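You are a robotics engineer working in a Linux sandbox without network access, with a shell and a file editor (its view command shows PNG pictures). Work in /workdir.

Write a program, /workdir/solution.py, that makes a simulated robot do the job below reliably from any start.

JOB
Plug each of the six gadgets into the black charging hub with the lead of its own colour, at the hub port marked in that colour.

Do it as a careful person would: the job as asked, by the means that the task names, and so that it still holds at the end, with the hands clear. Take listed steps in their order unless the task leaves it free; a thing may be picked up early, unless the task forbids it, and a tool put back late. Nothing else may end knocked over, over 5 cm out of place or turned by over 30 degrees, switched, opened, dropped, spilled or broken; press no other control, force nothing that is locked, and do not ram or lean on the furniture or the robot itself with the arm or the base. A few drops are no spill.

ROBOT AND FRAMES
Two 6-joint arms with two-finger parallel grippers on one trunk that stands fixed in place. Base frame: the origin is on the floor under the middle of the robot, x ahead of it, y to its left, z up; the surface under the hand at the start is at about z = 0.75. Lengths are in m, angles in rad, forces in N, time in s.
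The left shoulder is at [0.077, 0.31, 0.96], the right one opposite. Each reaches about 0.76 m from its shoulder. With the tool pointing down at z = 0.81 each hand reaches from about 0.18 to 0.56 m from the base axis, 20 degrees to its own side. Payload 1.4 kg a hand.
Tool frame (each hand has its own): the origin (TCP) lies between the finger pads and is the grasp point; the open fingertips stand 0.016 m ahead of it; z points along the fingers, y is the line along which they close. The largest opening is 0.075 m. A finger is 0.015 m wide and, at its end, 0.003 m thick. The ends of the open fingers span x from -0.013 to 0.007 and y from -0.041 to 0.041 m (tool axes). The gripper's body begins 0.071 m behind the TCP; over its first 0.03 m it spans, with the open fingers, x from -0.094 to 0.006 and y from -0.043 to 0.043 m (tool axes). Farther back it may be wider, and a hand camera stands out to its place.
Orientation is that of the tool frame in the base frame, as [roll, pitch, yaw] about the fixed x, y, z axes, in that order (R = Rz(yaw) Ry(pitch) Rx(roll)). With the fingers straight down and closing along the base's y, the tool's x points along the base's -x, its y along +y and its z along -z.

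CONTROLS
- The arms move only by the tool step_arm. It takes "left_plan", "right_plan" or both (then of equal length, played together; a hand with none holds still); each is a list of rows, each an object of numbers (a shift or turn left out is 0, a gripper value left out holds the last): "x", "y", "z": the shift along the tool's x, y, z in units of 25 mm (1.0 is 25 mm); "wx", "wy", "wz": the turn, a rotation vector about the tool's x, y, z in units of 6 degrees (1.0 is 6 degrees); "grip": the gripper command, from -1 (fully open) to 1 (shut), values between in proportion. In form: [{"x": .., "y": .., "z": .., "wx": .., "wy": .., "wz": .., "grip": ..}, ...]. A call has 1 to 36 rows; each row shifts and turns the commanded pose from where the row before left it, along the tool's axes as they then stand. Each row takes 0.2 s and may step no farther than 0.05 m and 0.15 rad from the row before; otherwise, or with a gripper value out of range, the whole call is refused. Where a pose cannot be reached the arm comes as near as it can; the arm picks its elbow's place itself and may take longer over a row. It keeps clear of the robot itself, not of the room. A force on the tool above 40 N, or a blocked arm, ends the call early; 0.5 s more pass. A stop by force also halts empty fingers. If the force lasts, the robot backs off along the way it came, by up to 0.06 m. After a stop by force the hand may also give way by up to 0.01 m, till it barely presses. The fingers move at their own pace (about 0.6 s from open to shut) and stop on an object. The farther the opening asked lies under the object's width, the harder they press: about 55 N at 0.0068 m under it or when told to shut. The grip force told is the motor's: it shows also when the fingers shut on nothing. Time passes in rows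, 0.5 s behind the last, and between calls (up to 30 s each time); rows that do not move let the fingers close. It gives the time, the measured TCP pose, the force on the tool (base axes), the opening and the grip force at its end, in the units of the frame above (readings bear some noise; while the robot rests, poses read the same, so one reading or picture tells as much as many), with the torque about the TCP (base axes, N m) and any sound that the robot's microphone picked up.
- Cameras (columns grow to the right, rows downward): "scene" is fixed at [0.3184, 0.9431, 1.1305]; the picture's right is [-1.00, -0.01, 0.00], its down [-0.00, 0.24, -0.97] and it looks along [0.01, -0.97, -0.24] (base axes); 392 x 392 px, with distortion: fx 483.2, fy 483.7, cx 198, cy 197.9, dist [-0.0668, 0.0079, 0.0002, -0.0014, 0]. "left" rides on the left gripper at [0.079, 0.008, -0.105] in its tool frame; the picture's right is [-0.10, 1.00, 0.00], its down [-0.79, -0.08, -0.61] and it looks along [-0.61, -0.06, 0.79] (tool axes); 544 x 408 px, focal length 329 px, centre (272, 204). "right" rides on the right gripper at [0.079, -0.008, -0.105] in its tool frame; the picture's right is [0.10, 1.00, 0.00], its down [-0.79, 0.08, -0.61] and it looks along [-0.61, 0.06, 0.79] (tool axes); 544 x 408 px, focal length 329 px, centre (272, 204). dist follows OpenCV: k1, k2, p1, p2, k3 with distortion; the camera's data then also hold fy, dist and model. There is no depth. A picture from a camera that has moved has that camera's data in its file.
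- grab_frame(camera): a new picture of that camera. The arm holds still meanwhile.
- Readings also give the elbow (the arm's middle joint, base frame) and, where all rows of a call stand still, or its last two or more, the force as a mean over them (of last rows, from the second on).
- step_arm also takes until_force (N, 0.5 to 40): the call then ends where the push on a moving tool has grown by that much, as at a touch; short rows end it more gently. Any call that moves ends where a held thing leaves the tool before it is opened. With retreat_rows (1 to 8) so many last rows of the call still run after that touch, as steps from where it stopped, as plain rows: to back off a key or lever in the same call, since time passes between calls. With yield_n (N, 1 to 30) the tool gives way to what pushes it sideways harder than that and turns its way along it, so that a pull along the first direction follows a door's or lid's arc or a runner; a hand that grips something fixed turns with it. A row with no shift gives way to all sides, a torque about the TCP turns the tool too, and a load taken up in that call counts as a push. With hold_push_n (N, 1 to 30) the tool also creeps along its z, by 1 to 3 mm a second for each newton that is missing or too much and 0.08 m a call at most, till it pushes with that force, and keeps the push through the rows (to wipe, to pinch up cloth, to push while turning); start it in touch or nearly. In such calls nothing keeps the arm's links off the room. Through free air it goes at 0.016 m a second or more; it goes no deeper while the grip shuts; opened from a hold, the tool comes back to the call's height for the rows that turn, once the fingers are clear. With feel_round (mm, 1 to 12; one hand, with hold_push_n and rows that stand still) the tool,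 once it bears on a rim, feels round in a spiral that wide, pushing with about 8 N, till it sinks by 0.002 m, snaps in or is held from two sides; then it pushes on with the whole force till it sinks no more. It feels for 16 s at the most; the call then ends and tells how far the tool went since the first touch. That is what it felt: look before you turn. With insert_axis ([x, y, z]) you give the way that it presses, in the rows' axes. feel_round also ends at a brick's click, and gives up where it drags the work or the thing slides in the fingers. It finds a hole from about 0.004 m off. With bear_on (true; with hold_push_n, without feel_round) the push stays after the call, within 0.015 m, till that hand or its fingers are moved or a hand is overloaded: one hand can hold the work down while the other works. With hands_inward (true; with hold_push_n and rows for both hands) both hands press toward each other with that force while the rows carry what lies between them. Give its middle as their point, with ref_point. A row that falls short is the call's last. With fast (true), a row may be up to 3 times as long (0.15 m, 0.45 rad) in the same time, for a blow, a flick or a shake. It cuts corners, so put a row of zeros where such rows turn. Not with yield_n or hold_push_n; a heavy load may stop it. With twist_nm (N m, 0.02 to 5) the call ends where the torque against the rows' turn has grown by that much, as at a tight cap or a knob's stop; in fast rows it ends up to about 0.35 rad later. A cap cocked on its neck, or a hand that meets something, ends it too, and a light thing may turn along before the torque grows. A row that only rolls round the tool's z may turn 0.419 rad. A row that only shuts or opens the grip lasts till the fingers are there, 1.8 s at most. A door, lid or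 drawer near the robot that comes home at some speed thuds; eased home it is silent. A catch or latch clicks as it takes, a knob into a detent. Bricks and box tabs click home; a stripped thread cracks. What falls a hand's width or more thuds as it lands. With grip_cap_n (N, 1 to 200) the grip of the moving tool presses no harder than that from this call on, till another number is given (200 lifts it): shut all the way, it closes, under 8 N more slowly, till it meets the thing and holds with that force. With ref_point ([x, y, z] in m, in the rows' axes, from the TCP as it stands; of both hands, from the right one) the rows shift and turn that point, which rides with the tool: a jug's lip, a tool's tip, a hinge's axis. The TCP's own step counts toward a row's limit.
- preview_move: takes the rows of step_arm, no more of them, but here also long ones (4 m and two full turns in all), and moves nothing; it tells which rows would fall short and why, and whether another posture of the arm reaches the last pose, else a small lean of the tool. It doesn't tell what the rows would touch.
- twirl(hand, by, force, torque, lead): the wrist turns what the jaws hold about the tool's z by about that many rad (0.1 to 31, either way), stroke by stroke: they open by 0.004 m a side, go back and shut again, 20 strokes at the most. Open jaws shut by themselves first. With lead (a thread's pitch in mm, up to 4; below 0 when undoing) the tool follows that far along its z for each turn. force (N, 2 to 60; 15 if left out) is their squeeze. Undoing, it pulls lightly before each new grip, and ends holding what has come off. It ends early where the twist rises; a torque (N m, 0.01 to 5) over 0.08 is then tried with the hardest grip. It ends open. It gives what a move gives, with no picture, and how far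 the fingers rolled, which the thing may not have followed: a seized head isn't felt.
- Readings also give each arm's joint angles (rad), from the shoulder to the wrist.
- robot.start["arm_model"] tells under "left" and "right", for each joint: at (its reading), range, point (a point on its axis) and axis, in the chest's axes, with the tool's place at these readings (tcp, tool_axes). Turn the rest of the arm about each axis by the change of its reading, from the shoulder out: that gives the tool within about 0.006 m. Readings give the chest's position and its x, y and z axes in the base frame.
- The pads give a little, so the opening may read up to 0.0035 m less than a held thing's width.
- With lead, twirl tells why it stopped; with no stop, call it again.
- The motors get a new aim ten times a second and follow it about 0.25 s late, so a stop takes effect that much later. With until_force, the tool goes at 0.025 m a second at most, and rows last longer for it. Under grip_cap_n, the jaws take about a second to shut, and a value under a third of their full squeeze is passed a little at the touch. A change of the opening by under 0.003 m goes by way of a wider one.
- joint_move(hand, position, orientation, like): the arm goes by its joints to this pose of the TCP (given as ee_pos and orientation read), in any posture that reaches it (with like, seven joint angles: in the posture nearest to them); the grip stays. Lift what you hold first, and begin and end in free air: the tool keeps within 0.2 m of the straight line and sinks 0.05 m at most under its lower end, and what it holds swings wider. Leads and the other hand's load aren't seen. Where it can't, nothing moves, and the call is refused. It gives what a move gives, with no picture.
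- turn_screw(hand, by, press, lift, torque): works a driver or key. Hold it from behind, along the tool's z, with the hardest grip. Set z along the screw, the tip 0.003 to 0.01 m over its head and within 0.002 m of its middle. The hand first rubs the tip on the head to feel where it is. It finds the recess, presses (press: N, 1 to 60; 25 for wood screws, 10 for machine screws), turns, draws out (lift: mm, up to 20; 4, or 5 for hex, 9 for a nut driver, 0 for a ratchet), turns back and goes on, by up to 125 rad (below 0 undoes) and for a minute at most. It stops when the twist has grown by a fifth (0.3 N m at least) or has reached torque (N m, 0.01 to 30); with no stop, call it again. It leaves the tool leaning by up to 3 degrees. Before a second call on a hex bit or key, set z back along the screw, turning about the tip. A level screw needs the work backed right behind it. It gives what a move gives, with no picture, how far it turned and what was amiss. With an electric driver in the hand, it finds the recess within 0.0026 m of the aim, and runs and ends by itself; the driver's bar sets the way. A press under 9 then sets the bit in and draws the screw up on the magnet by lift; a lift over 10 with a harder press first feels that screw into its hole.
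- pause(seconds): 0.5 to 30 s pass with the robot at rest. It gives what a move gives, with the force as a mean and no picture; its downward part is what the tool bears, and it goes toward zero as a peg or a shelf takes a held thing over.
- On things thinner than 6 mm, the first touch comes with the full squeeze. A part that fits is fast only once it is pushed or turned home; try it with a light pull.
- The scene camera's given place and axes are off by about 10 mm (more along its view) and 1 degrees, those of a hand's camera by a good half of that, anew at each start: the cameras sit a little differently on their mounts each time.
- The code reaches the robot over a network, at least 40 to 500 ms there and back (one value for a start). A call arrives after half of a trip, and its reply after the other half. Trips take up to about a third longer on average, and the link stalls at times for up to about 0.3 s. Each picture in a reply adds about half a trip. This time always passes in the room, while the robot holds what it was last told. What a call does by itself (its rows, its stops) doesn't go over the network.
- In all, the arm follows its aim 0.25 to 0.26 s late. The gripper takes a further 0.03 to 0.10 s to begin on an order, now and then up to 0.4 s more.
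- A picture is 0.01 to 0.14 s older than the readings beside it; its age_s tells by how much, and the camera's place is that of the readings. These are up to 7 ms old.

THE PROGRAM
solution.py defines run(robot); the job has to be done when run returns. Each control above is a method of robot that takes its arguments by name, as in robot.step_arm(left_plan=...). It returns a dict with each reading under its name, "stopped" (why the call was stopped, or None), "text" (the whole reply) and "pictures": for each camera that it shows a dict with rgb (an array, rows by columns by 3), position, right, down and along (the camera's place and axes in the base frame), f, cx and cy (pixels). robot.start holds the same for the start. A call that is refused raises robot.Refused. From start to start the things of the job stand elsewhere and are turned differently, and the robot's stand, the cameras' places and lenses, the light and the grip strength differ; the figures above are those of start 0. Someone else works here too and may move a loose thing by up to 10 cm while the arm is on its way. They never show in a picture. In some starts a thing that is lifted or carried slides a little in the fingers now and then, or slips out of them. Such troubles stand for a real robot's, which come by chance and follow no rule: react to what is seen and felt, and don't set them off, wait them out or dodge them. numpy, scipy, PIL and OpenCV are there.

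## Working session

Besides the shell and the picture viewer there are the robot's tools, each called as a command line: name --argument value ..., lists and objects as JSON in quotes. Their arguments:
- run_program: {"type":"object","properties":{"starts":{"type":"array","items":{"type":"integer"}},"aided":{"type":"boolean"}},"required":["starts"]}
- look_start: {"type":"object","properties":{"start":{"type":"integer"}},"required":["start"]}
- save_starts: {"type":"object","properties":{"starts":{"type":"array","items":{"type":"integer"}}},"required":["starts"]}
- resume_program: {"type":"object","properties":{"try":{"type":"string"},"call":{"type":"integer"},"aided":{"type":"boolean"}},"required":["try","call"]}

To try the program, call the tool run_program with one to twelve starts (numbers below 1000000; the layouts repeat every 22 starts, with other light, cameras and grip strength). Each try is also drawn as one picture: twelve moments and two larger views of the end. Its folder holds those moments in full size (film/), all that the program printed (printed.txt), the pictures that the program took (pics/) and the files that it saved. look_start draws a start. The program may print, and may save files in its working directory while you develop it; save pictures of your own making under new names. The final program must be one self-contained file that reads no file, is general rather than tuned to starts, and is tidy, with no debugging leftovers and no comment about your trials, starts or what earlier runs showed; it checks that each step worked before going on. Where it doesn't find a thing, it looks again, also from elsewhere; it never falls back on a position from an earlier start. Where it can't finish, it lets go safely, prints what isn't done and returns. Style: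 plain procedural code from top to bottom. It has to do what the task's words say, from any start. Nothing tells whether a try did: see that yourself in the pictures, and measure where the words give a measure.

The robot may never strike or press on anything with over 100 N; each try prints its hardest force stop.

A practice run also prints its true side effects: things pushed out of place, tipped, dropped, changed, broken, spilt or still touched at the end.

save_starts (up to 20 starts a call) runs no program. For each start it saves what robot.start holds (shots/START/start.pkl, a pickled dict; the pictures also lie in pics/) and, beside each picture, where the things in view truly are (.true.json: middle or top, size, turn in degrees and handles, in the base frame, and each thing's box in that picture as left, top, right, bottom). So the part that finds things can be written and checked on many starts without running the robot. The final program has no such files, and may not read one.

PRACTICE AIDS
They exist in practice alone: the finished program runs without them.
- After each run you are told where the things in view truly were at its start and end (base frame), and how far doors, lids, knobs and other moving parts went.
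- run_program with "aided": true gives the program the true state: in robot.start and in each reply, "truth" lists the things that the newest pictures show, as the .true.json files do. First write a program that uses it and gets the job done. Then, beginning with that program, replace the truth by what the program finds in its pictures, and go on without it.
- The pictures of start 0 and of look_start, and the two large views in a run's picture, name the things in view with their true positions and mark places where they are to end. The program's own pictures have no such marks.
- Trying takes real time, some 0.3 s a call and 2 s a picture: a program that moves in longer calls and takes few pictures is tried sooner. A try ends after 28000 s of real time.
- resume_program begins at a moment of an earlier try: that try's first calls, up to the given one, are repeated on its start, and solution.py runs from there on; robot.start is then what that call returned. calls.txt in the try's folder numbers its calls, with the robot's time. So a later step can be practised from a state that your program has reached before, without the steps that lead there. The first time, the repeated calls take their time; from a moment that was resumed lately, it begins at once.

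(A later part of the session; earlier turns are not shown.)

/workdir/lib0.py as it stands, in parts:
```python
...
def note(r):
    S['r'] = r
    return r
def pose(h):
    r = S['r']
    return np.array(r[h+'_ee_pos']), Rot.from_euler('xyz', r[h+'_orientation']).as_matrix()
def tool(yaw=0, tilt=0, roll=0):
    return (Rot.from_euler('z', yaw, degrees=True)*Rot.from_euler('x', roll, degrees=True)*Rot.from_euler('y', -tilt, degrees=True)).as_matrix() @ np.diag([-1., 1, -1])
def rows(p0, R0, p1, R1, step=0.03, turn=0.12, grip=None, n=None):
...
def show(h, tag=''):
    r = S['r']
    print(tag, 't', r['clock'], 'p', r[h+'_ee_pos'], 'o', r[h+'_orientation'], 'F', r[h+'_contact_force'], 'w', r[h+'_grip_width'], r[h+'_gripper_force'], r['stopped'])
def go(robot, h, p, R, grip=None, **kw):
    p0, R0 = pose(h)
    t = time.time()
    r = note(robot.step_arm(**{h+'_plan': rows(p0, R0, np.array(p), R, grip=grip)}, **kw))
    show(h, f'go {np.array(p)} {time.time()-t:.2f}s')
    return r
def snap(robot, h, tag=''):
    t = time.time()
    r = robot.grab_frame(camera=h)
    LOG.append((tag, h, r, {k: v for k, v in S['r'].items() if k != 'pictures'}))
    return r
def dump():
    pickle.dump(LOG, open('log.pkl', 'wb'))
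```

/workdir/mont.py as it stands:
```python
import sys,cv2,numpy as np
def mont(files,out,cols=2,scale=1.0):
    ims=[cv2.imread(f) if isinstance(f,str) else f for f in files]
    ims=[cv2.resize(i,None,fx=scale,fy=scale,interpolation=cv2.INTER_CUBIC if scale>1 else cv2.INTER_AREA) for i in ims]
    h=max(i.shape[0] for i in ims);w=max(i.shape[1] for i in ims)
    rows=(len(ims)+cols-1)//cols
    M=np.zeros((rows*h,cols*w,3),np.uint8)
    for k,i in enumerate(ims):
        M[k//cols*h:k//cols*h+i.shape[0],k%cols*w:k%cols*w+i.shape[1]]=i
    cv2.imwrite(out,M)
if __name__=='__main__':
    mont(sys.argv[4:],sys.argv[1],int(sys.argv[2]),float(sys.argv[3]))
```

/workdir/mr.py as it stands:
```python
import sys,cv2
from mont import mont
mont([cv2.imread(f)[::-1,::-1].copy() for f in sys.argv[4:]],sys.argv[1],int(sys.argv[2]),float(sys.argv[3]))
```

View /workdir/v/a.png

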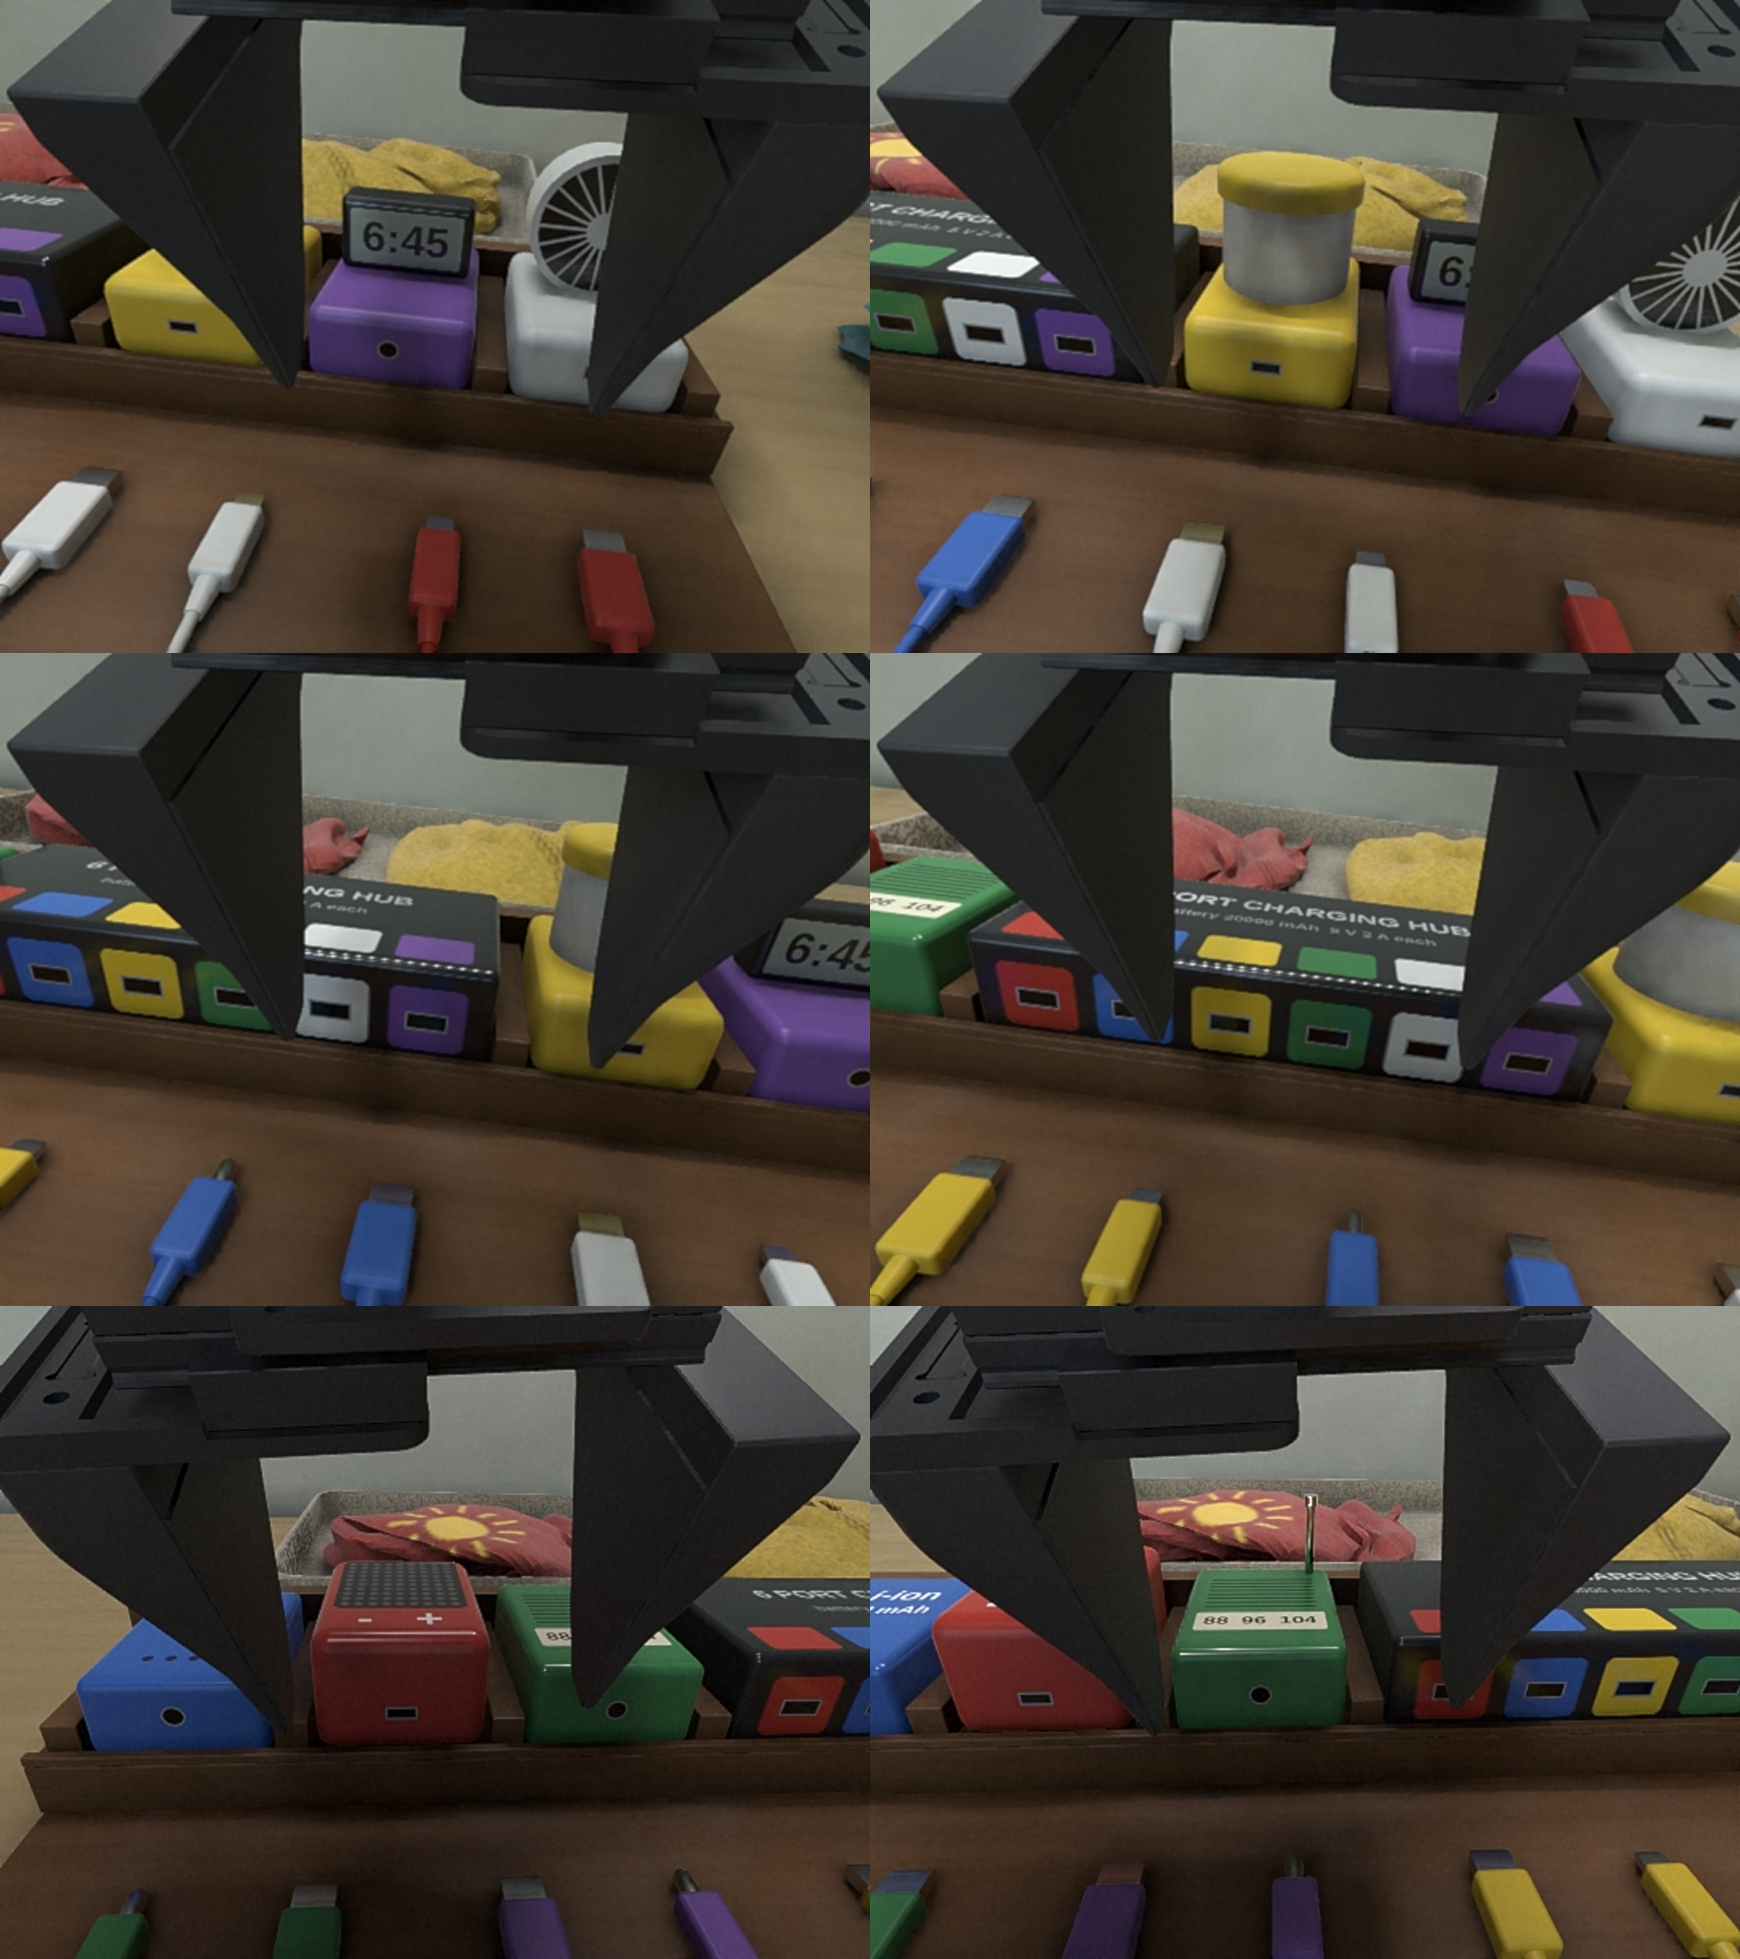

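View /workdir/v/b.png

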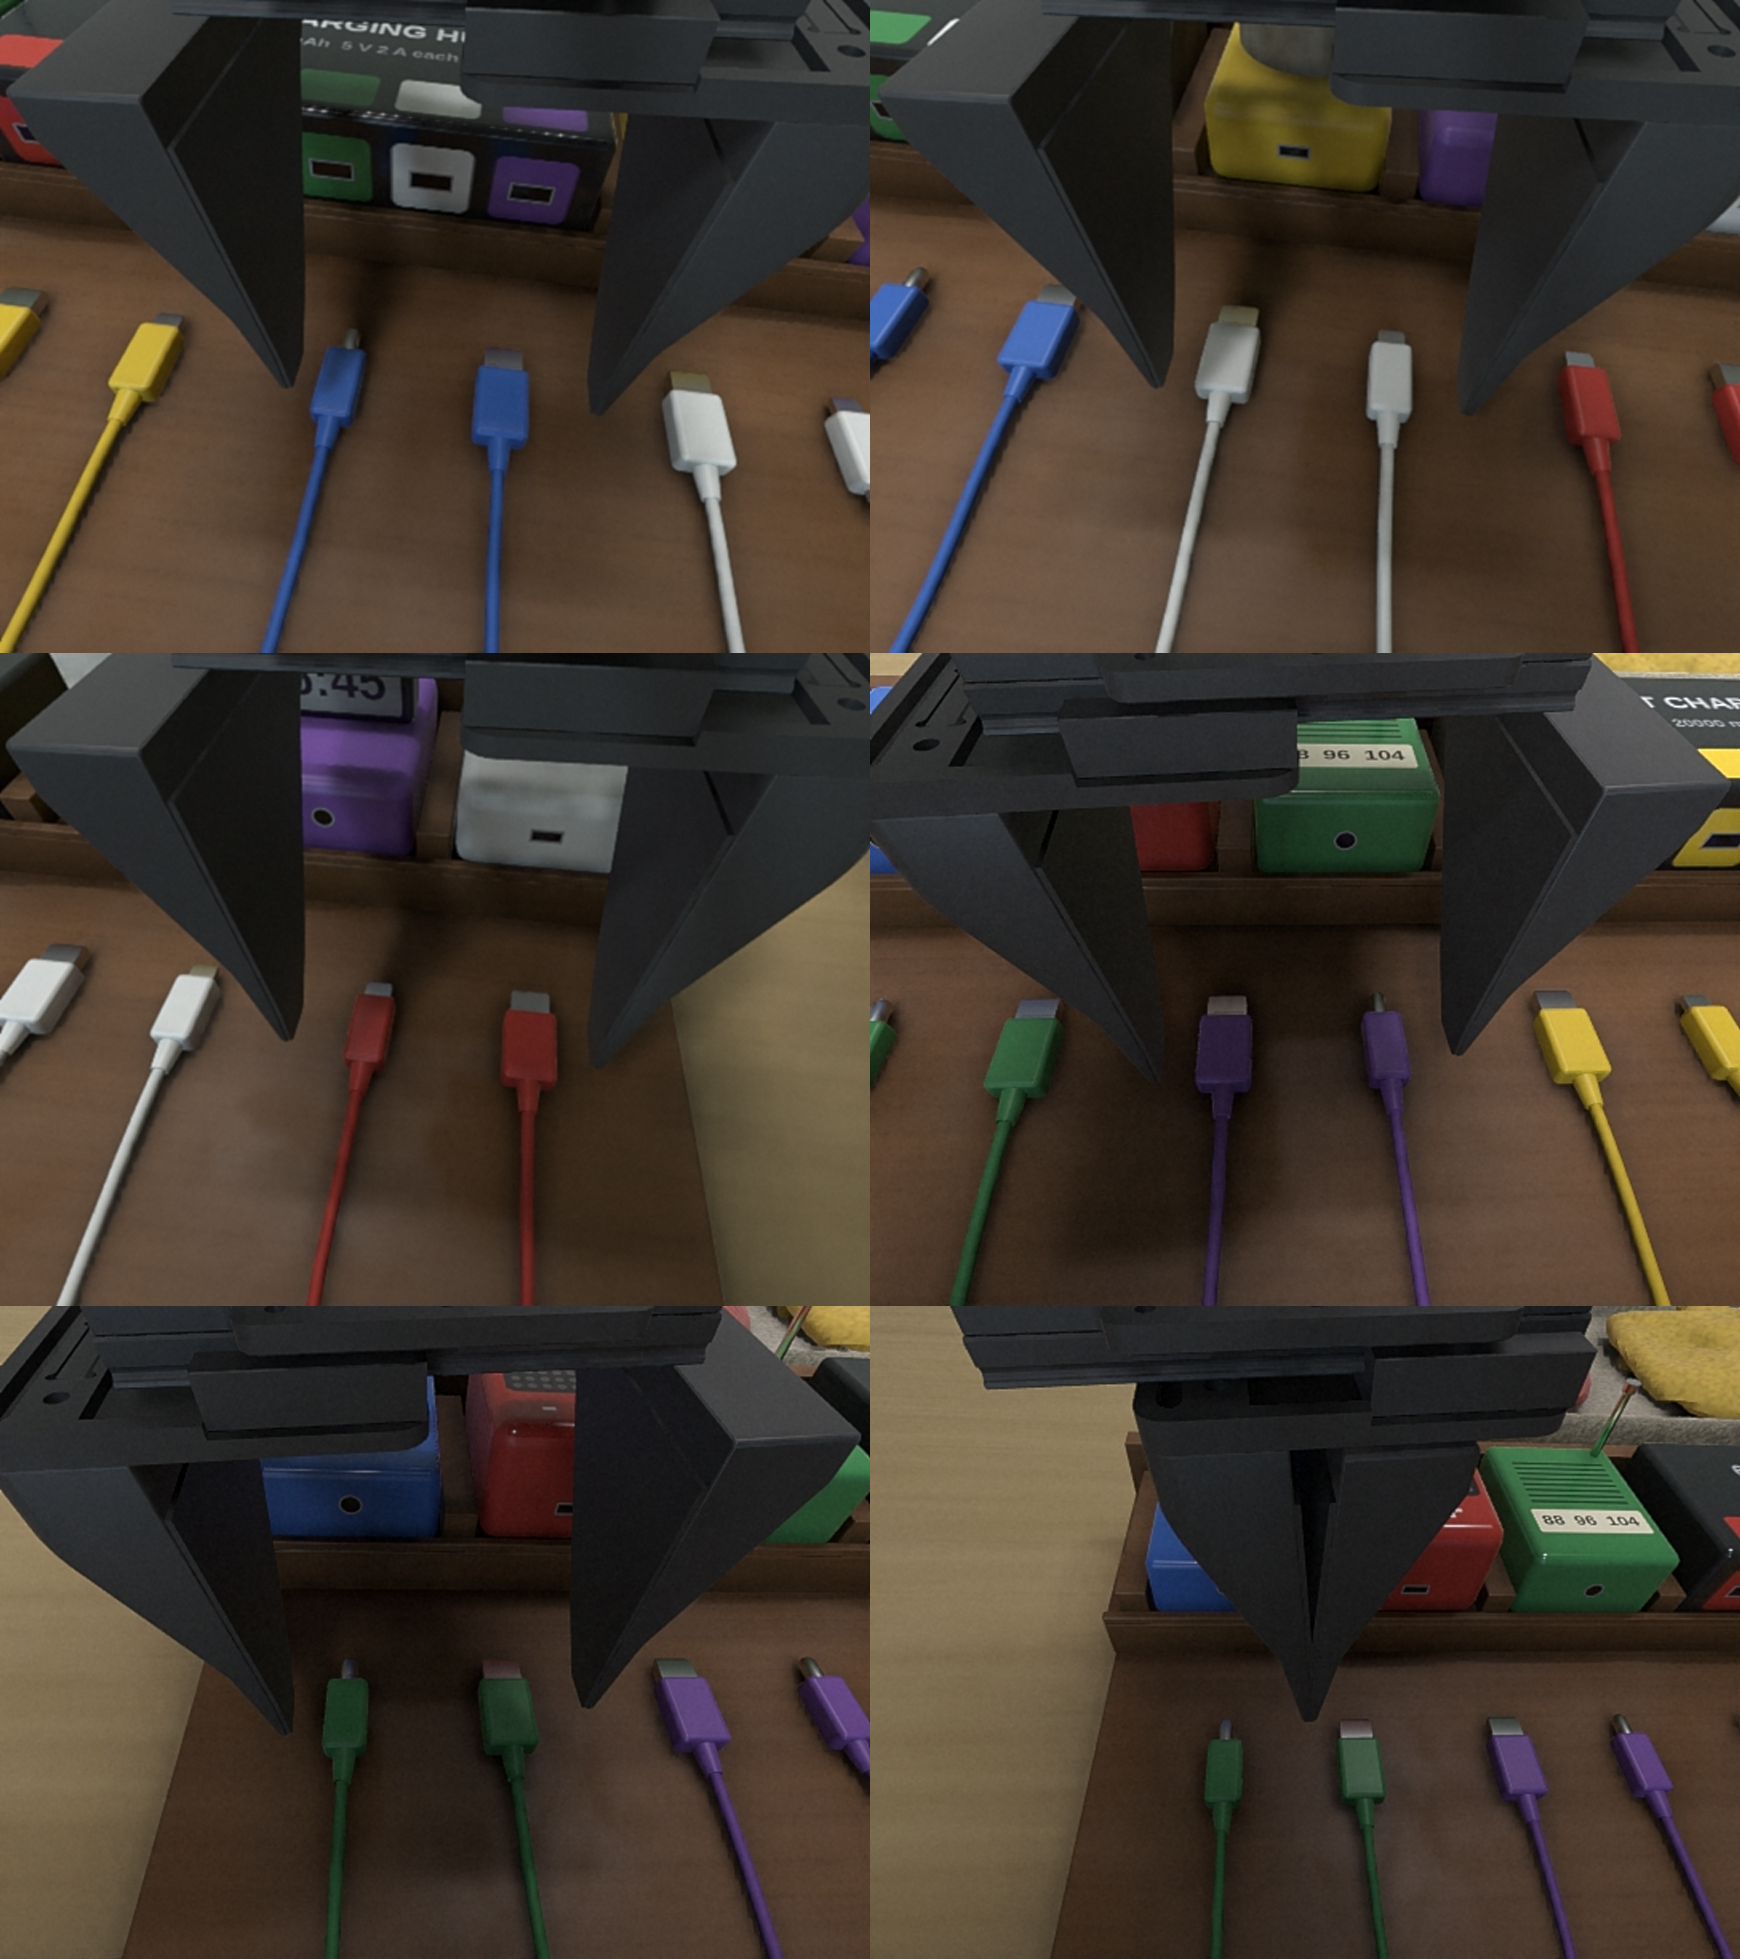

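```bash
cd /workdir; cat > crop.py <<'E'
import sys,cv2,numpy as np
from mont import mont
def crop(f,x,y,w,h,s=8,gam=0.7):
    im=cv2.imread(f)[::-1,::-1] if isinstance(f,str) else f
    c=im[y:y+h,x:x+w]
    c=(255*(c/255.)**gam).astype(np.uint8)
    c=cv2.resize(c,None,fx=s,fy=s,interpolation=cv2.INTER_CUBIC)
    return c
E
python3 -c "
from crop import *
P='runs/004_start0/pics/'
mont([crop(P+'019_right.png',180,70,100,75),crop(P+'022_right.png',220,60,100,75),crop(P+'022_right.png',180,185,75,90),crop(P+'040_left.png',250,80,100,75),crop(P+'019_right.png',170,195,75,90),crop(P+'022_right.png',290,200,75,90)],'v/a.png',3,0.75)"
```

```text
(no output)
```

View /workdir/v/a.png

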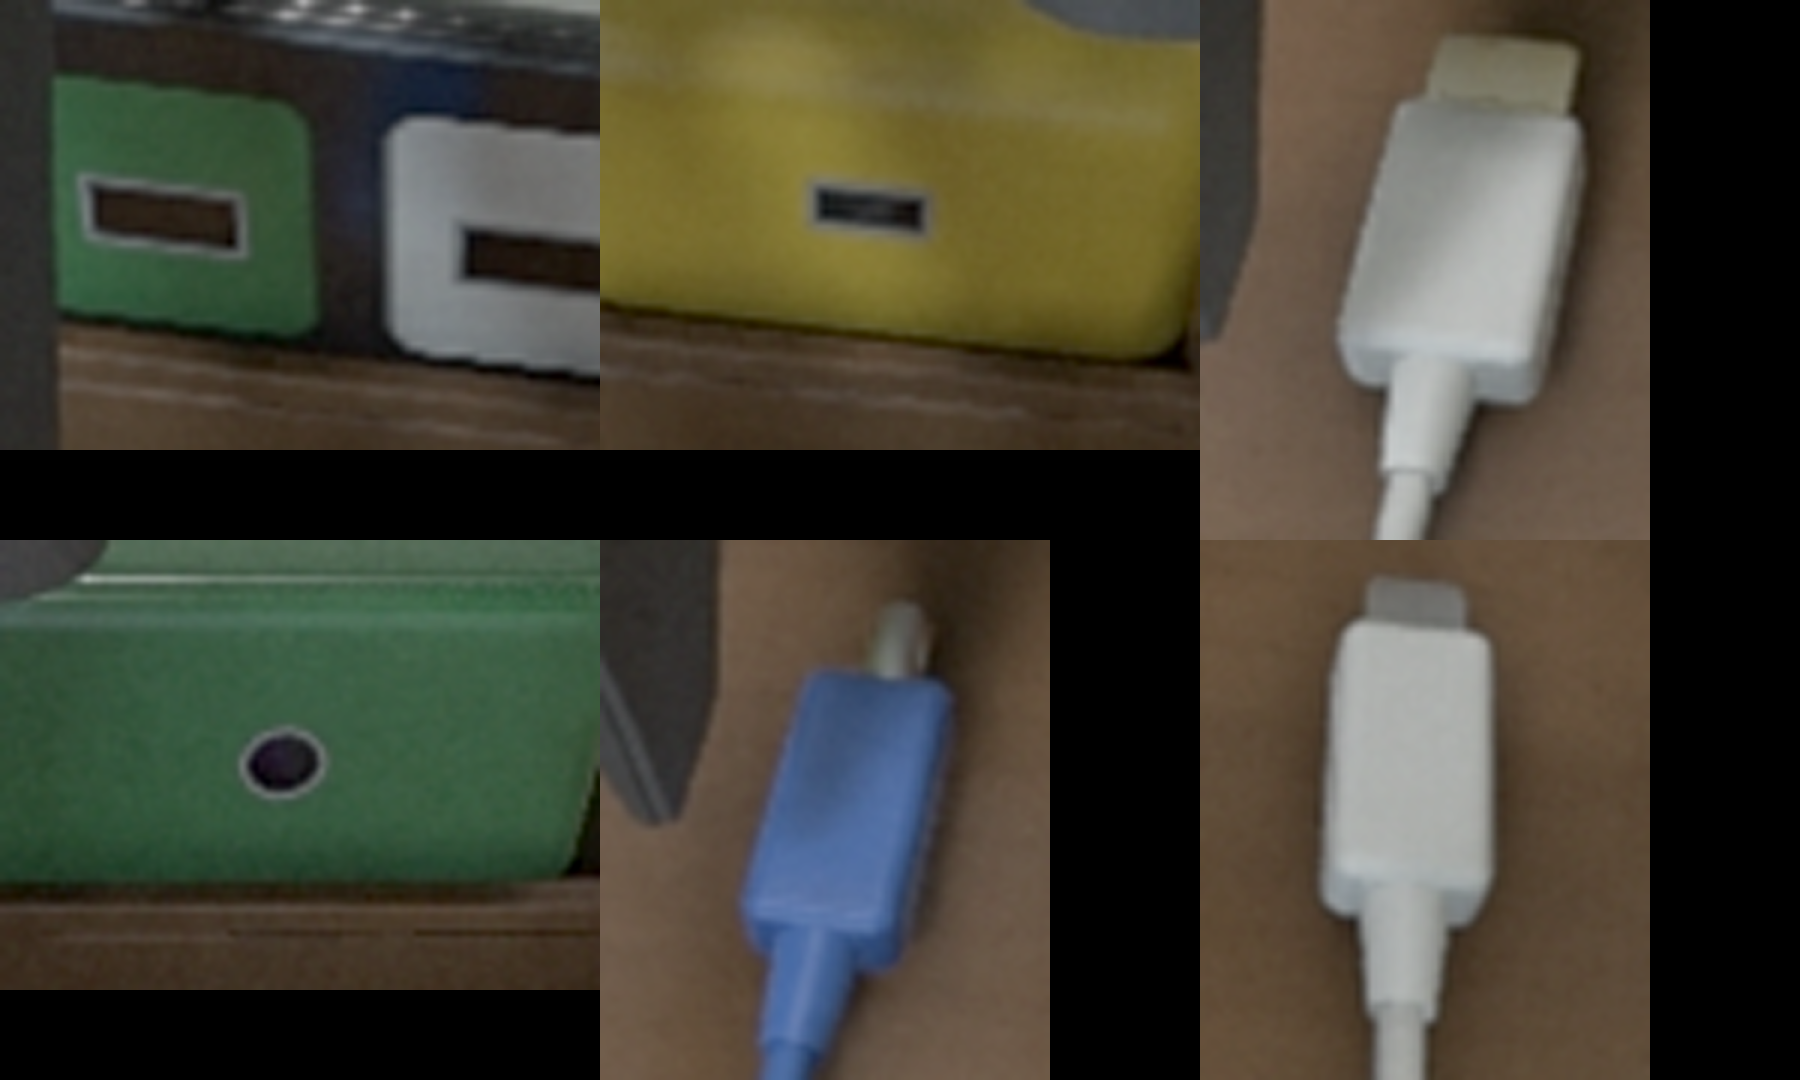

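```bash
cd /workdir; cat > an0.py <<'E'
import numpy as np, cv2, pickle, json, glob
from scipy.spatial.transform import Rotation as Rot
from scipy.optimize import least_squares
from scipy import ndimage
np.set_printoptions(precision=4, suppress=True, linewidth=200)
def load(f):
    d=json.load(open(f[:-4]+'.json')); d['rgb']=cv2.imread(f)[:,:,::-1].copy(); d['f']=d['f']
    d['R']=np.array([d['right'],d['down'],d['along']]).T; u,s,v=np.linalg.svd(d['R']); d['R']=u@v; d['p']=np.array(d['position']); d['name']=f
    return d
def proj(R,p,P,f=329.3):
    c=(P-p)@R
    return c[...,:2]/c[...,2:]*f+[271.5,203.5]
E
python3 -c "
from an0 import *
import collections
# colour statistics of plugs and board over the saved starts
for col in ['red','yellow','green','blue','purple','board']:
  out=[]
  for i in range(24):
    for c in ['left','right']:
        im=cv2.imread(f'shots/{i}/pics/000_{c}.png'); hsv=cv2.cvtColor(cv2.GaussianBlur(im,(0,0),1).astype(np.float32)/255,cv2.COLOR_BGR2HSV)
        for t in json.load(open(f'shots/{i}/pics/000_{c}.true.json'))['things']:
            if 'box' in t and (t['name']==col+' usb plug' or (col=='board' and 'lead' in t['name'])):
                l,tp,r,b=t['box']
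                if r-l>14 and b-tp>24 and l>0 and r<544: out.append(hsv[(tp+b)//2+1,(l+r)//2])
  out=np.array(out); out[:,0]=(out[:,0]+30)%360-30
  print(col,len(out)); print(np.percentile(out,[0,5,50,95,100],axis=0).T)
"; python3 mr.py v/a.png 4 0.8 shots/{9,10,11,12,13,14,15,16,17,18,19,20}/pics/000_left.png  shots/{9,11,12,13,14,15,16,20}/pics/000_right.png
```

```text
red 18
[[3.125  3.3339 5.6171 6.8916 7.0866]
 [0.5733 0.5949 0.6589 0.6988 0.7047]
 [0.4863 0.4929 0.6078 0.7231 0.7765]]
yellow 27
[[42.2951 43.9539 46.4383 49.5749 49.6875]
 [ 0.5787  0.5897  0.6875  0.7405  0.7463]
 [ 0.6392  0.6937  0.8118  0.9459  0.9961]]
green 21
[[108.8889 113.4783 121.25   132.7659 136.2712]
 [  0.3312   0.3661   0.3944   0.4444   0.447 ]
 [  0.2824   0.3176   0.498    0.6039   0.651 ]]
blue 30
[[216.699  217.275  219.4576 221.5723 222.5   ]
 [  0.4182   0.4333   0.5355   0.6206   0.6221]
 [  0.4588   0.5565   0.6686   0.7922   0.8039]]
purple 21
[[258.2609 261.6393 279.1837 285.7894 289.5652]
 [  0.3151   0.3246   0.3838   0.4412   0.4424]
 [  0.3882   0.4471   0.5725   0.6745   0.7333]]
board 130
[[23.0769 24.3724 26.6667 29.4448 32.3077]
 [ 0.2955  0.3262  0.4409  0.5208  0.5581]
 [ 0.2627  0.3116  0.4353  0.5969  0.6549]]
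```

View /workdir/v/a.png

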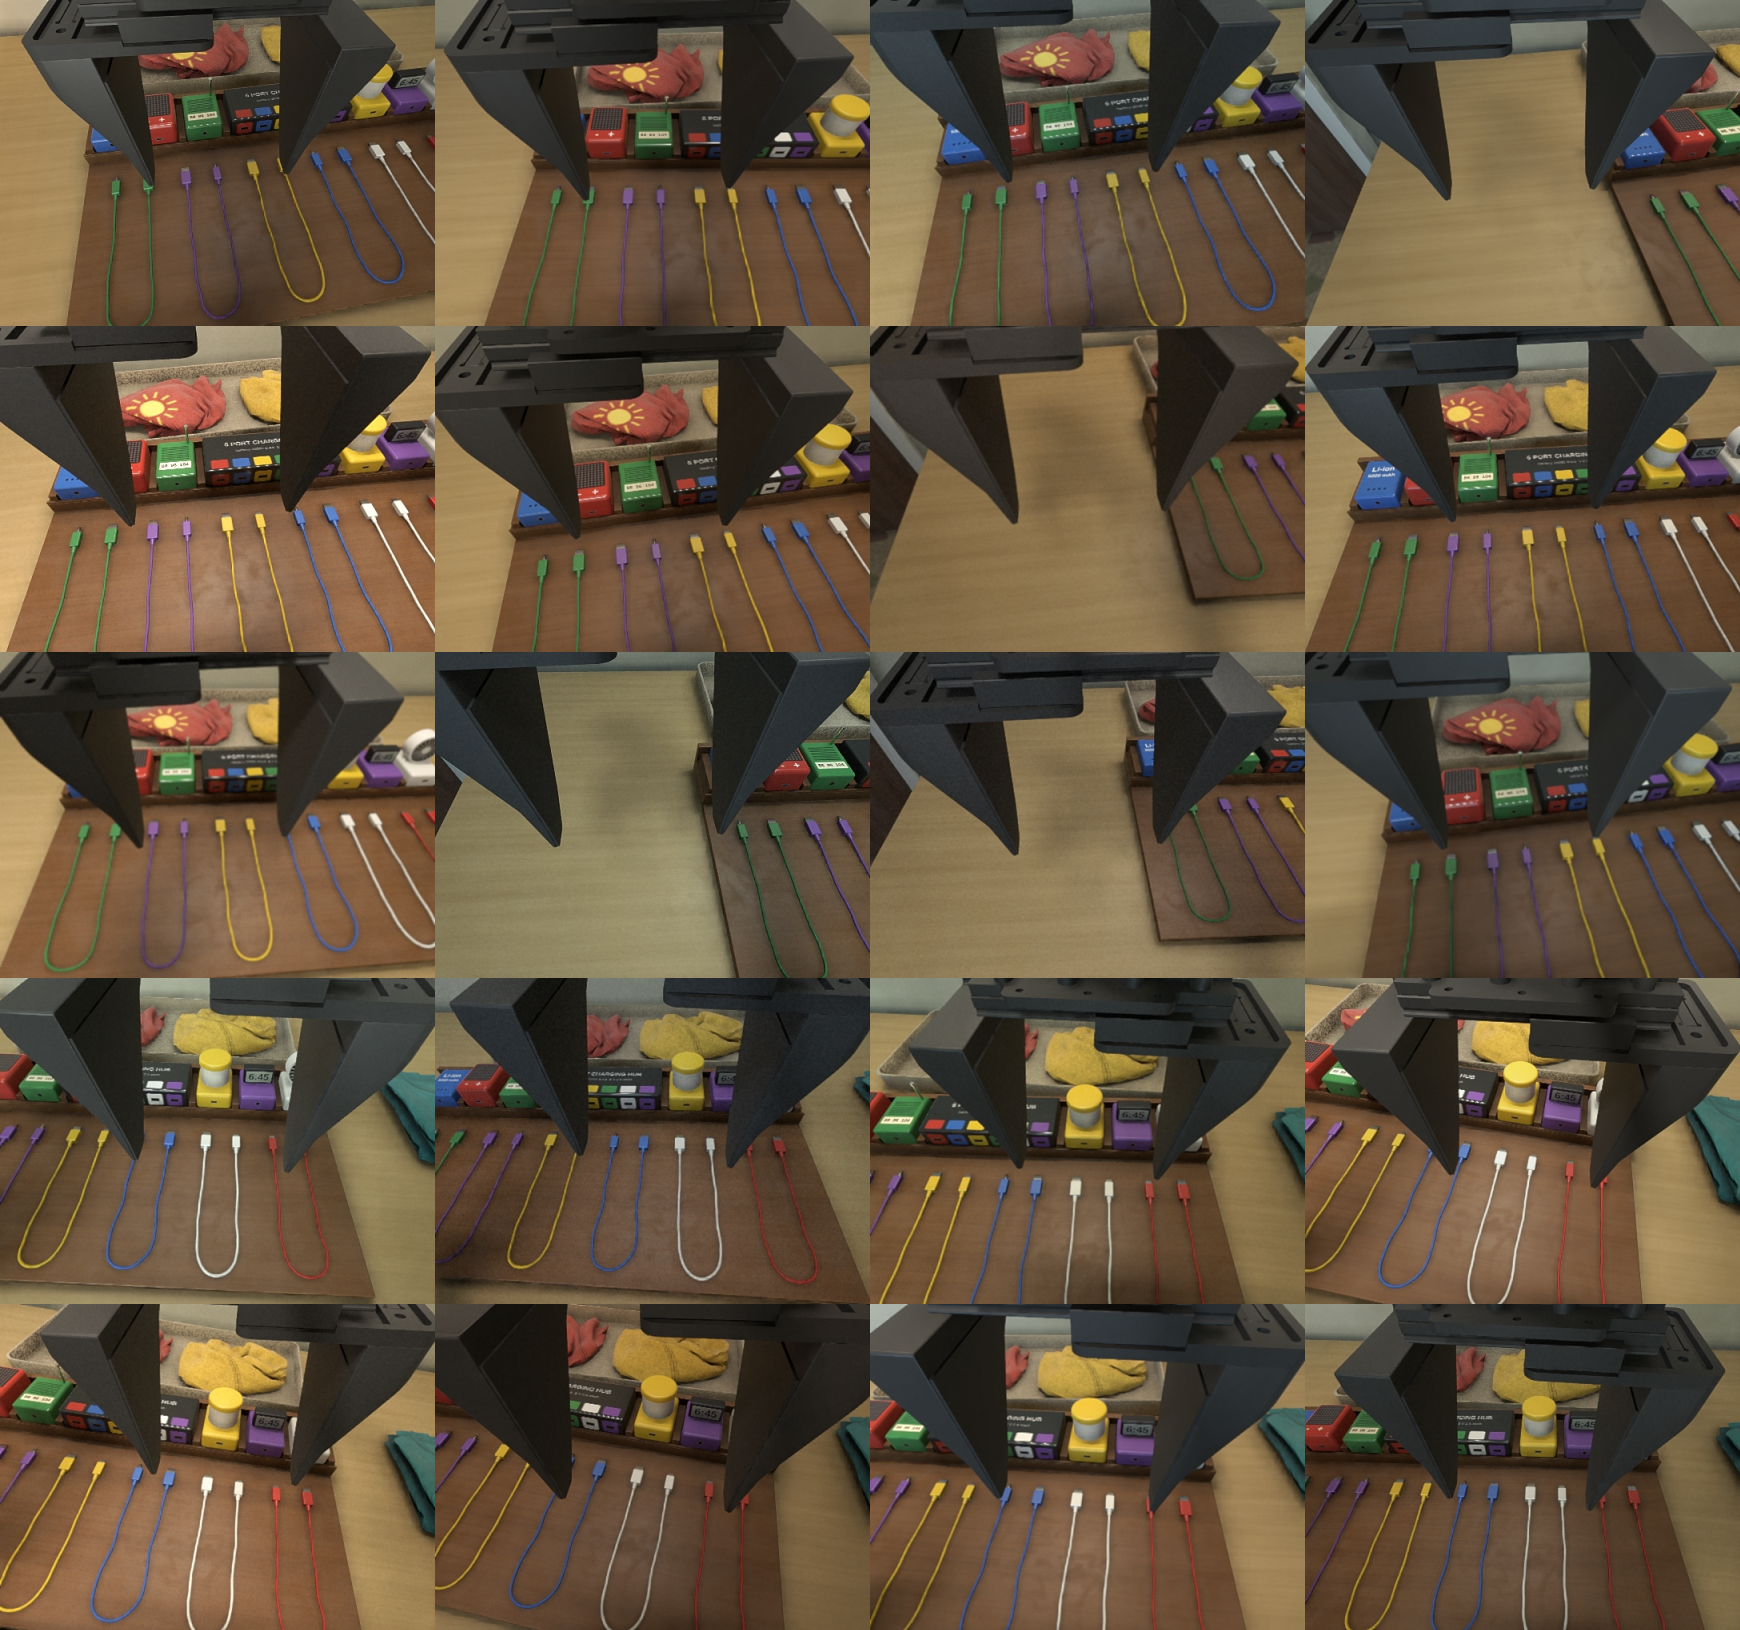

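```bash
cd /workdir; cat >> an0.py <<'E'
HUES={'red':(-15,13,.5),'yellow':(38,65,.55),'green':(90,170,.25),'blue':(200,240,.4),'purple':(250,305,.28)}
def masks(rgb):
    hsv=cv2.cvtColor(cv2.GaussianBlur(rgb.astype(np.float32)/255,(0,0),0.8),cv2.COLOR_RGB2HSV)
    h=(hsv[...,0]+30)%360-30; s=hsv[...,1]; v=hsv[...,2]
    M={c:(h>a)&(h<b)&(s>m)&(v>0.12) for c,(a,b,m) in HUES.items()}
    M['white']=(s<0.22)&(v>0.36)
    return M,v
def disk(n): return cv2.getStructuringElement(cv2.MORPH_ELLIPSE,(n,n))
def feats(rgb):
    M,v=masks(rgb); out=[]
    bg=cv2.morphologyEx(v,cv2.MORPH_CLOSE,disk(19))
    n,lab,st,cen=cv2.connectedComponentsWithStats((v<0.6*bg).astype(np.uint8))
    for k in range(1,n):
        if not 20<st[k,4]<500 or st[k,2]>40 or st[k,3]>22: continue
        m=(lab==k).astype(np.uint8); ring=(cv2.dilate(m,disk(13))>0)&~(cv2.dilate(m,disk(9))>0)
        for c in M:
            if M[c][ring].mean()>0.9: out.append(('port',c,cen[k]))
    for c in M:
        m=cv2.morphologyEx(M[c].astype(np.uint8),cv2.MORPH_OPEN,disk(21))
        n,lab,st,cen=cv2.connectedComponentsWithStats(m)
        for k in range(1,n):
            if st[k,0]>1 and st[k,1]>1 and st[k,0]+st[k,2]<543 and st[k,4]<4000: out.append(('plug',c,cen[k]))
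    return out
E
cat > ba0.py <<'E'
from an0 import *
fs=[f for f in sorted(glob.glob('runs/004_start0/pics/*.png')) if 'scene' not in f and int(f.split('/')[-1][:3]) in (8,10,12,14,17,19,22,24,31,33,36,38,40,43,46)]
fs=[f for f in sorted(glob.glob('runs/004_start0/pics/*.png')) if 'scene' not in f and 5<int(f.split('/')[-1][:3])<47]
C=[load(f) for f in fs]; obs=[]; pts={}
for i,c in enumerate(C):
    for kind,col,uv in feats(c['rgb']):
        d=c['R']@np.r_[(uv-[271.5,203.5])/329.3,1]
        if kind=='plug':
            P=c['p']+d*(0.7685-c['p'][2])/d[2]
            if not 0.42<P[0]<0.49: continue
        else:
            P=c['p']+d*(0.535-c['p'][0])/d[0]
        print(i,kind,col,P)
E
python3 ba0.py
```

```text
0 port purple [ 0.535  -0.2384  0.792 ]
0 port yellow [ 0.535  -0.1517  0.795 ]
0 port purple [ 0.535  -0.0768  0.7978]
0 plug red [ 0.4488 -0.2658  0.7685]
0 plug white [ 0.4527 -0.2015  0.7685]
1 port white [ 0.535  -0.3361  0.7817]
1 port yellow [ 0.535  -0.1587  0.7895]
1 port purple [ 0.535  -0.0792  0.7929]
1 port white [ 0.535  -0.0404  0.7946]
1 port green [ 0.535  -0.0015  0.7964]
1 port white [ 0.535  -0.2879  0.8246]
1 plug blue [ 0.4502 -0.086   0.7685]
1 plug white [ 0.449  -0.1493  0.7685]
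2 port purple [ 0.535  -0.2621  0.7781]
2 port purple [ 0.535  -0.091   0.7871]
2 port white [ 0.535  -0.0517  0.7891]
2 port yellow [0.535  0.027  0.7932]
2 port blue [0.535  0.0662 0.7953]
2 plug blue [ 0.4471 -0.0356  0.7685]
3 port yellow [ 0.535  -0.1862  0.7743]
3 port purple [ 0.535  -0.1059  0.7791]
3 port white [ 0.535  -0.0655  0.7816]
3 port green [ 0.535  -0.0252  0.784 ]
3 port yellow [0.535  0.0149 0.7863]
3 port red [0.535  0.0949 0.7911]
3 port white [ 0.535  -0.1303  0.9081]
3 port white [ 0.535  -0.1289  0.918 ]
3 plug yellow [0.4458 0.0805 0.7685]
4 port white [ 0.535  -0.083   0.7744]
4 port green [ 0.535  -0.042   0.7771]
4 port blue [0.535  0.0397 0.7824]
4 port green [0.535  0.163  0.7904]
4 port white [ 0.535  -0.0531  0.9075]
4 port white [ 0.535  -0.0518  0.9177]
4 plug purple [0.444  0.1418 0.7685]
5 port purple [ 0.535  -0.1011  0.7815]
5 port green [ 0.535  -0.0208  0.7861]
5 plug yellow [0.4477 0.0251 0.7685]
5 plug blue [ 0.4433 -0.0922  0.7685]
5 plug blue [ 0.4452 -0.0397  0.7685]
5 plug white [ 0.4418 -0.1537  0.7685]
6 port yellow [ 0.535  -0.1643  0.788 ]
6 plug red [ 0.4438 -0.2648  0.7685]
6 plug blue [ 0.4506 -0.0884  0.7685]
6 plug white [ 0.4467 -0.2045  0.7685]
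6 plug white [ 0.448  -0.1522  0.7685]
7 port white [ 0.535  -0.3244  0.7867]
7 port purple [ 0.535  -0.2364  0.7897]
7 plug red [ 0.4485 -0.3195  0.7685]
7 plug red [ 0.4496 -0.2677  0.7685]
7 plug white [ 0.4534 -0.2026  0.7685]
8 port blue [0.535  0.2837 0.7709]
8 port green [0.535  0.0977 0.7544]
8 port red [0.535  0.1921 0.7625]
9 port blue [0.535  0.2989 0.7817]
9 port green [0.535  0.1191 0.7664]
9 port red [0.535  0.2102 0.7742]
9 port red [0.535  0.035  0.7593]
10 port green [0.535  0.1352 0.7782]
10 port red [0.535  0.2228 0.7854]
10 port yellow [ 0.535  -0.0266  0.765 ]
10 port blue [0.535  0.014  0.7684]
10 port green [ 0.535  -0.0682  0.7616]
11 port red [0.535  0.0771 0.7894]
11 port green [ 0.535  -0.0373  0.7806]
11 port yellow [0.535  0.0008 0.7836]
11 port purple [ 0.535  -0.1167  0.775 ]
11 port yellow [ 0.535  -0.1996  0.7695]
12 port yellow [ 0.535  -0.015   0.7728]
12 port blue [0.535  0.0255 0.7761]
12 port red [0.535  0.0654 0.7794]
12 plug yellow [0.4435 0.0651 0.7685]
12 plug yellow [0.4396 0.015  0.7685]
12 plug blue [ 0.4358 -0.0428  0.7685]
12 plug purple [0.4484 0.127  0.7685]
13 port yellow [ 0.535  -0.0485  0.7581]
13 port green [0.535  0.1243 0.7732]
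13 plug yellow [0.4333 0.068  0.7685]
13 plug green [0.447  0.2377 0.7685]
13 plug purple [0.442  0.1753 0.7685]
13 plug purple [0.438  0.1254 0.7685]
14 port blue [0.535  0.2838 0.7738]
14 plug green [0.4397 0.2859 0.7685]
14 plug green [0.437  0.2358 0.7685]
14 plug purple [0.4309 0.1795 0.7685]
15 port red [0.535  0.0044 0.7333]
15 port green [0.535  0.0928 0.7434]
15 port red [0.535  0.1927 0.7542]
15 plug green [0.4392 0.2883 0.7685]
15 plug green [0.4412 0.2385 0.7685]
15 plug purple [0.4309 0.1811 0.7685]
15 plug purple [0.4274 0.1348 0.7685]
```

```bash
cd /workdir; cat > ba0.py <<'E'
from an0 import *
fs=[f for f in sorted(glob.glob('runs/004_start0/pics/*.png')) if 'scene' not in f and 5<int(f.split('/')[-1][:3])<47]
C=[load(f) for f in fs]; obs=[]
PL={'red':[(.454,-.316),(.453,-.266)],'white':[(.452,-.206),(.453,-.156)],'blue':[(.452,-.096),(.452,-.046)],'yellow':[(.450,.014),(.451,.064)],'purple':[(.450,.124),(.450,.174)],'green':[(.449,.234),(.449,.284)]}
PO={'red':[.07,.2],'blue':[.035,.29],'yellow':[0,-.17],'green':[-.03,.13],'white':[-.06,-.32],'purple':[-.1,-.24]}
cols=list(PL)
for i,c in enumerate(C):
    for kind,col,uv in feats(c['rgb']):
        d=c['R']@np.r_[(uv-[271.5,203.5])/329.3,1]
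        if kind=='plug':
            P=c['p']+d*(0.7685-c['p'][2])/d[2]
            if not 0.42<P[0]<0.49: continue
            k=int(np.argmin([abs(q[1]-P[1]) for q in PL[col]])); obs.append((i,cols.index(col)*2+k,uv))
        else:
            P=c['p']+d*(0.52-c['p'][0])/d[0]
            if P[2]>0.82: continue
            k=int(np.argmin([abs(q-P[1]) for q in PO[col]])); obs.append((i,12+cols.index(col)*2+k,uv))
P0=np.array([[*q,.7685] for c in cols for q in PL[c]]+[[.52,q,.797] for c in cols for q in PO[c]])
P0[[1,2,6],0]+=0.001
def un(x): return x[:72].reshape(24,3),x[72:].reshape(-1,6)
def res(x):
    P,D=un(x); r=[]
    for i,k,uv in obs:
        r+=list((proj(Rot.from_rotvec(D[i,3:]).as_matrix()@C[i]['R'],C[i]['p']+D[i,:3],P[k])-uv)/(1 if k<12 else .3))
    return np.r_[r,((P-P0)[:12]/[.0005,.0003,.0001]).ravel(),(D/[.01,.01,.01,.05,.05,.05]).ravel(),(P[12:,2]-P[12:,2].mean())/.001]
s=least_squares(res,np.r_[P0.ravel(),np.zeros(6*len(C))],loss='soft_l1',x_scale=0.01)
P,D=un(s.x)
for k in range(24): print(cols[k%12//2],P[k])
for c,d in zip(C,D): print(c['name'][-13:],d[:3]*1000,np.degrees(d[3:]))
print(np.abs(s.fun[:2*len(obs)]).mean(),np.abs(s.fun[:2*len(obs)]).max())
E
python3 ba0.py
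```

```text
red [ 0.4541 -0.316   0.7685]
red [ 0.4538 -0.2663  0.7685]
white [ 0.4539 -0.2058  0.7685]
white [ 0.4528 -0.1559  0.7685]
blue [ 0.4517 -0.096   0.7685]
blue [ 0.4516 -0.0459  0.7685]
yellow [0.4509 0.0139 0.7685]
yellow [0.4508 0.064  0.7685]
purple [0.4501 0.124  0.7685]
purple [0.45   0.1739 0.7685]
green [0.4503 0.234  0.7685]
green [0.4488 0.2841 0.7685]
red [0.5155 0.0671 0.8006]
red [0.513  0.2088 0.8013]
white [ 0.514  -0.0656  0.8021]
white [ 0.5158 -0.315   0.802 ]
blue [0.5136 0.0335 0.802 ]
blue [0.5099 0.2852 0.8029]
yellow [0.5139 0.0005 0.8019]
yellow [ 0.5143 -0.166   0.8023]
purple [ 0.5142 -0.0986  0.8021]
purple [ 0.515  -0.2408  0.802 ]
green [ 0.5137 -0.0323  0.8022]
green [0.5128 0.1338 0.8021]
008_right.png [10.7968 -3.2392 -5.1232] [-0.7338  0.5469  2.4269]
010_right.png [ 9.198  -1.2457 -2.3939] [-2.2194  0.6118  0.8324]
012_right.png [ 9.7772 -1.9073 -2.3368] [-2.8001  0.2733  0.6027]
014_right.png [10.7403  0.7988 -3.8788] [-3.917  -0.2014 -0.4133]
017_right.png [11.1225 -4.0022 -7.1531] [-3.5579 -1.2258  0.5549]
019_right.png [ 6.9301 -0.4    -8.8504] [-2.3486 -1.7798  1.1973]
022_right.png [11.7993  4.7489 -2.8051] [-3.2273  1.264   1.2254]
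024_right.png [ 7.0654  2.88   -7.9815] [-1.1339 -0.7598  1.7431]
/029_left.png [1.3187 0.5546 4.1797] [-3.7101 -2.1908  2.5123]
/031_left.png [ 3.8583 -7.0878  6.0681] [-2.4865 -0.9091  3.9911]
/033_left.png [5.7174 1.8524 2.4752] [-3.7879 -0.893   1.7865]
/036_left.png [6.2475 1.8937 1.5717] [-3.1321  0.2425  1.8111]
/038_left.png [ 4.1     0.0483 -3.3807] [-2.3188 -1.8444  3.3321]
/040_left.png [ 4.2562  0.7769 -4.1547] [-2.7859 -2.4079  3.2113]
/043_left.png [ 3.3744  0.6261 -2.1687] [-2.9997 -2.5458  3.798 ]
/046_left.png [-0.1751  1.5678 -5.1156] [-3.4364 -3.57    3.3772]
0.3983557780406665 7.683045354459111
```

```bash
cd /workdir; cat >> lib0.py <<'E'
def rel(robot, h, d, n=1, grip=None, still=0, **kw):
    p0, R0 = pose(h)
    r = note(robot.step_arm(**{h+'_plan': rows(p0, R0, p0+np.array(d), R0, grip=grip, n=n)+[{}]*still}, **kw))
    show(h, f'rel {np.array(d)*1000}')
    extra = [l for l in r['text'].split('\n') if not l.startswith(('clock','left','right','chest'))]
    if extra: print('    ', extra)
    return r
def tr(r, name):
    for t in r.get('truth', []):
        if t['name'] == name: return t
def gv(w): return 1-2*w/0.075
E
cat lib0.py > solution.py; cat >> solution.py <<'E'
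def run(robot):
    note(robot.start)
    h='right'
    go(robot,h,[0.40,-0.1,0.92],tool(0,20))
    go(robot,h,[0.465,-0.035,0.825],tool(0,20))
    snap(robot,h)
    for ax in (1,2,0):
        for s in [1]*6+[-1]*9+[1]*5:
            d=np.zeros(3); d[ax]=s*0.001
            rel(robot,h,d); snap(robot,h,(ax,s))
    dump()
E
```

```text
(no output)
```

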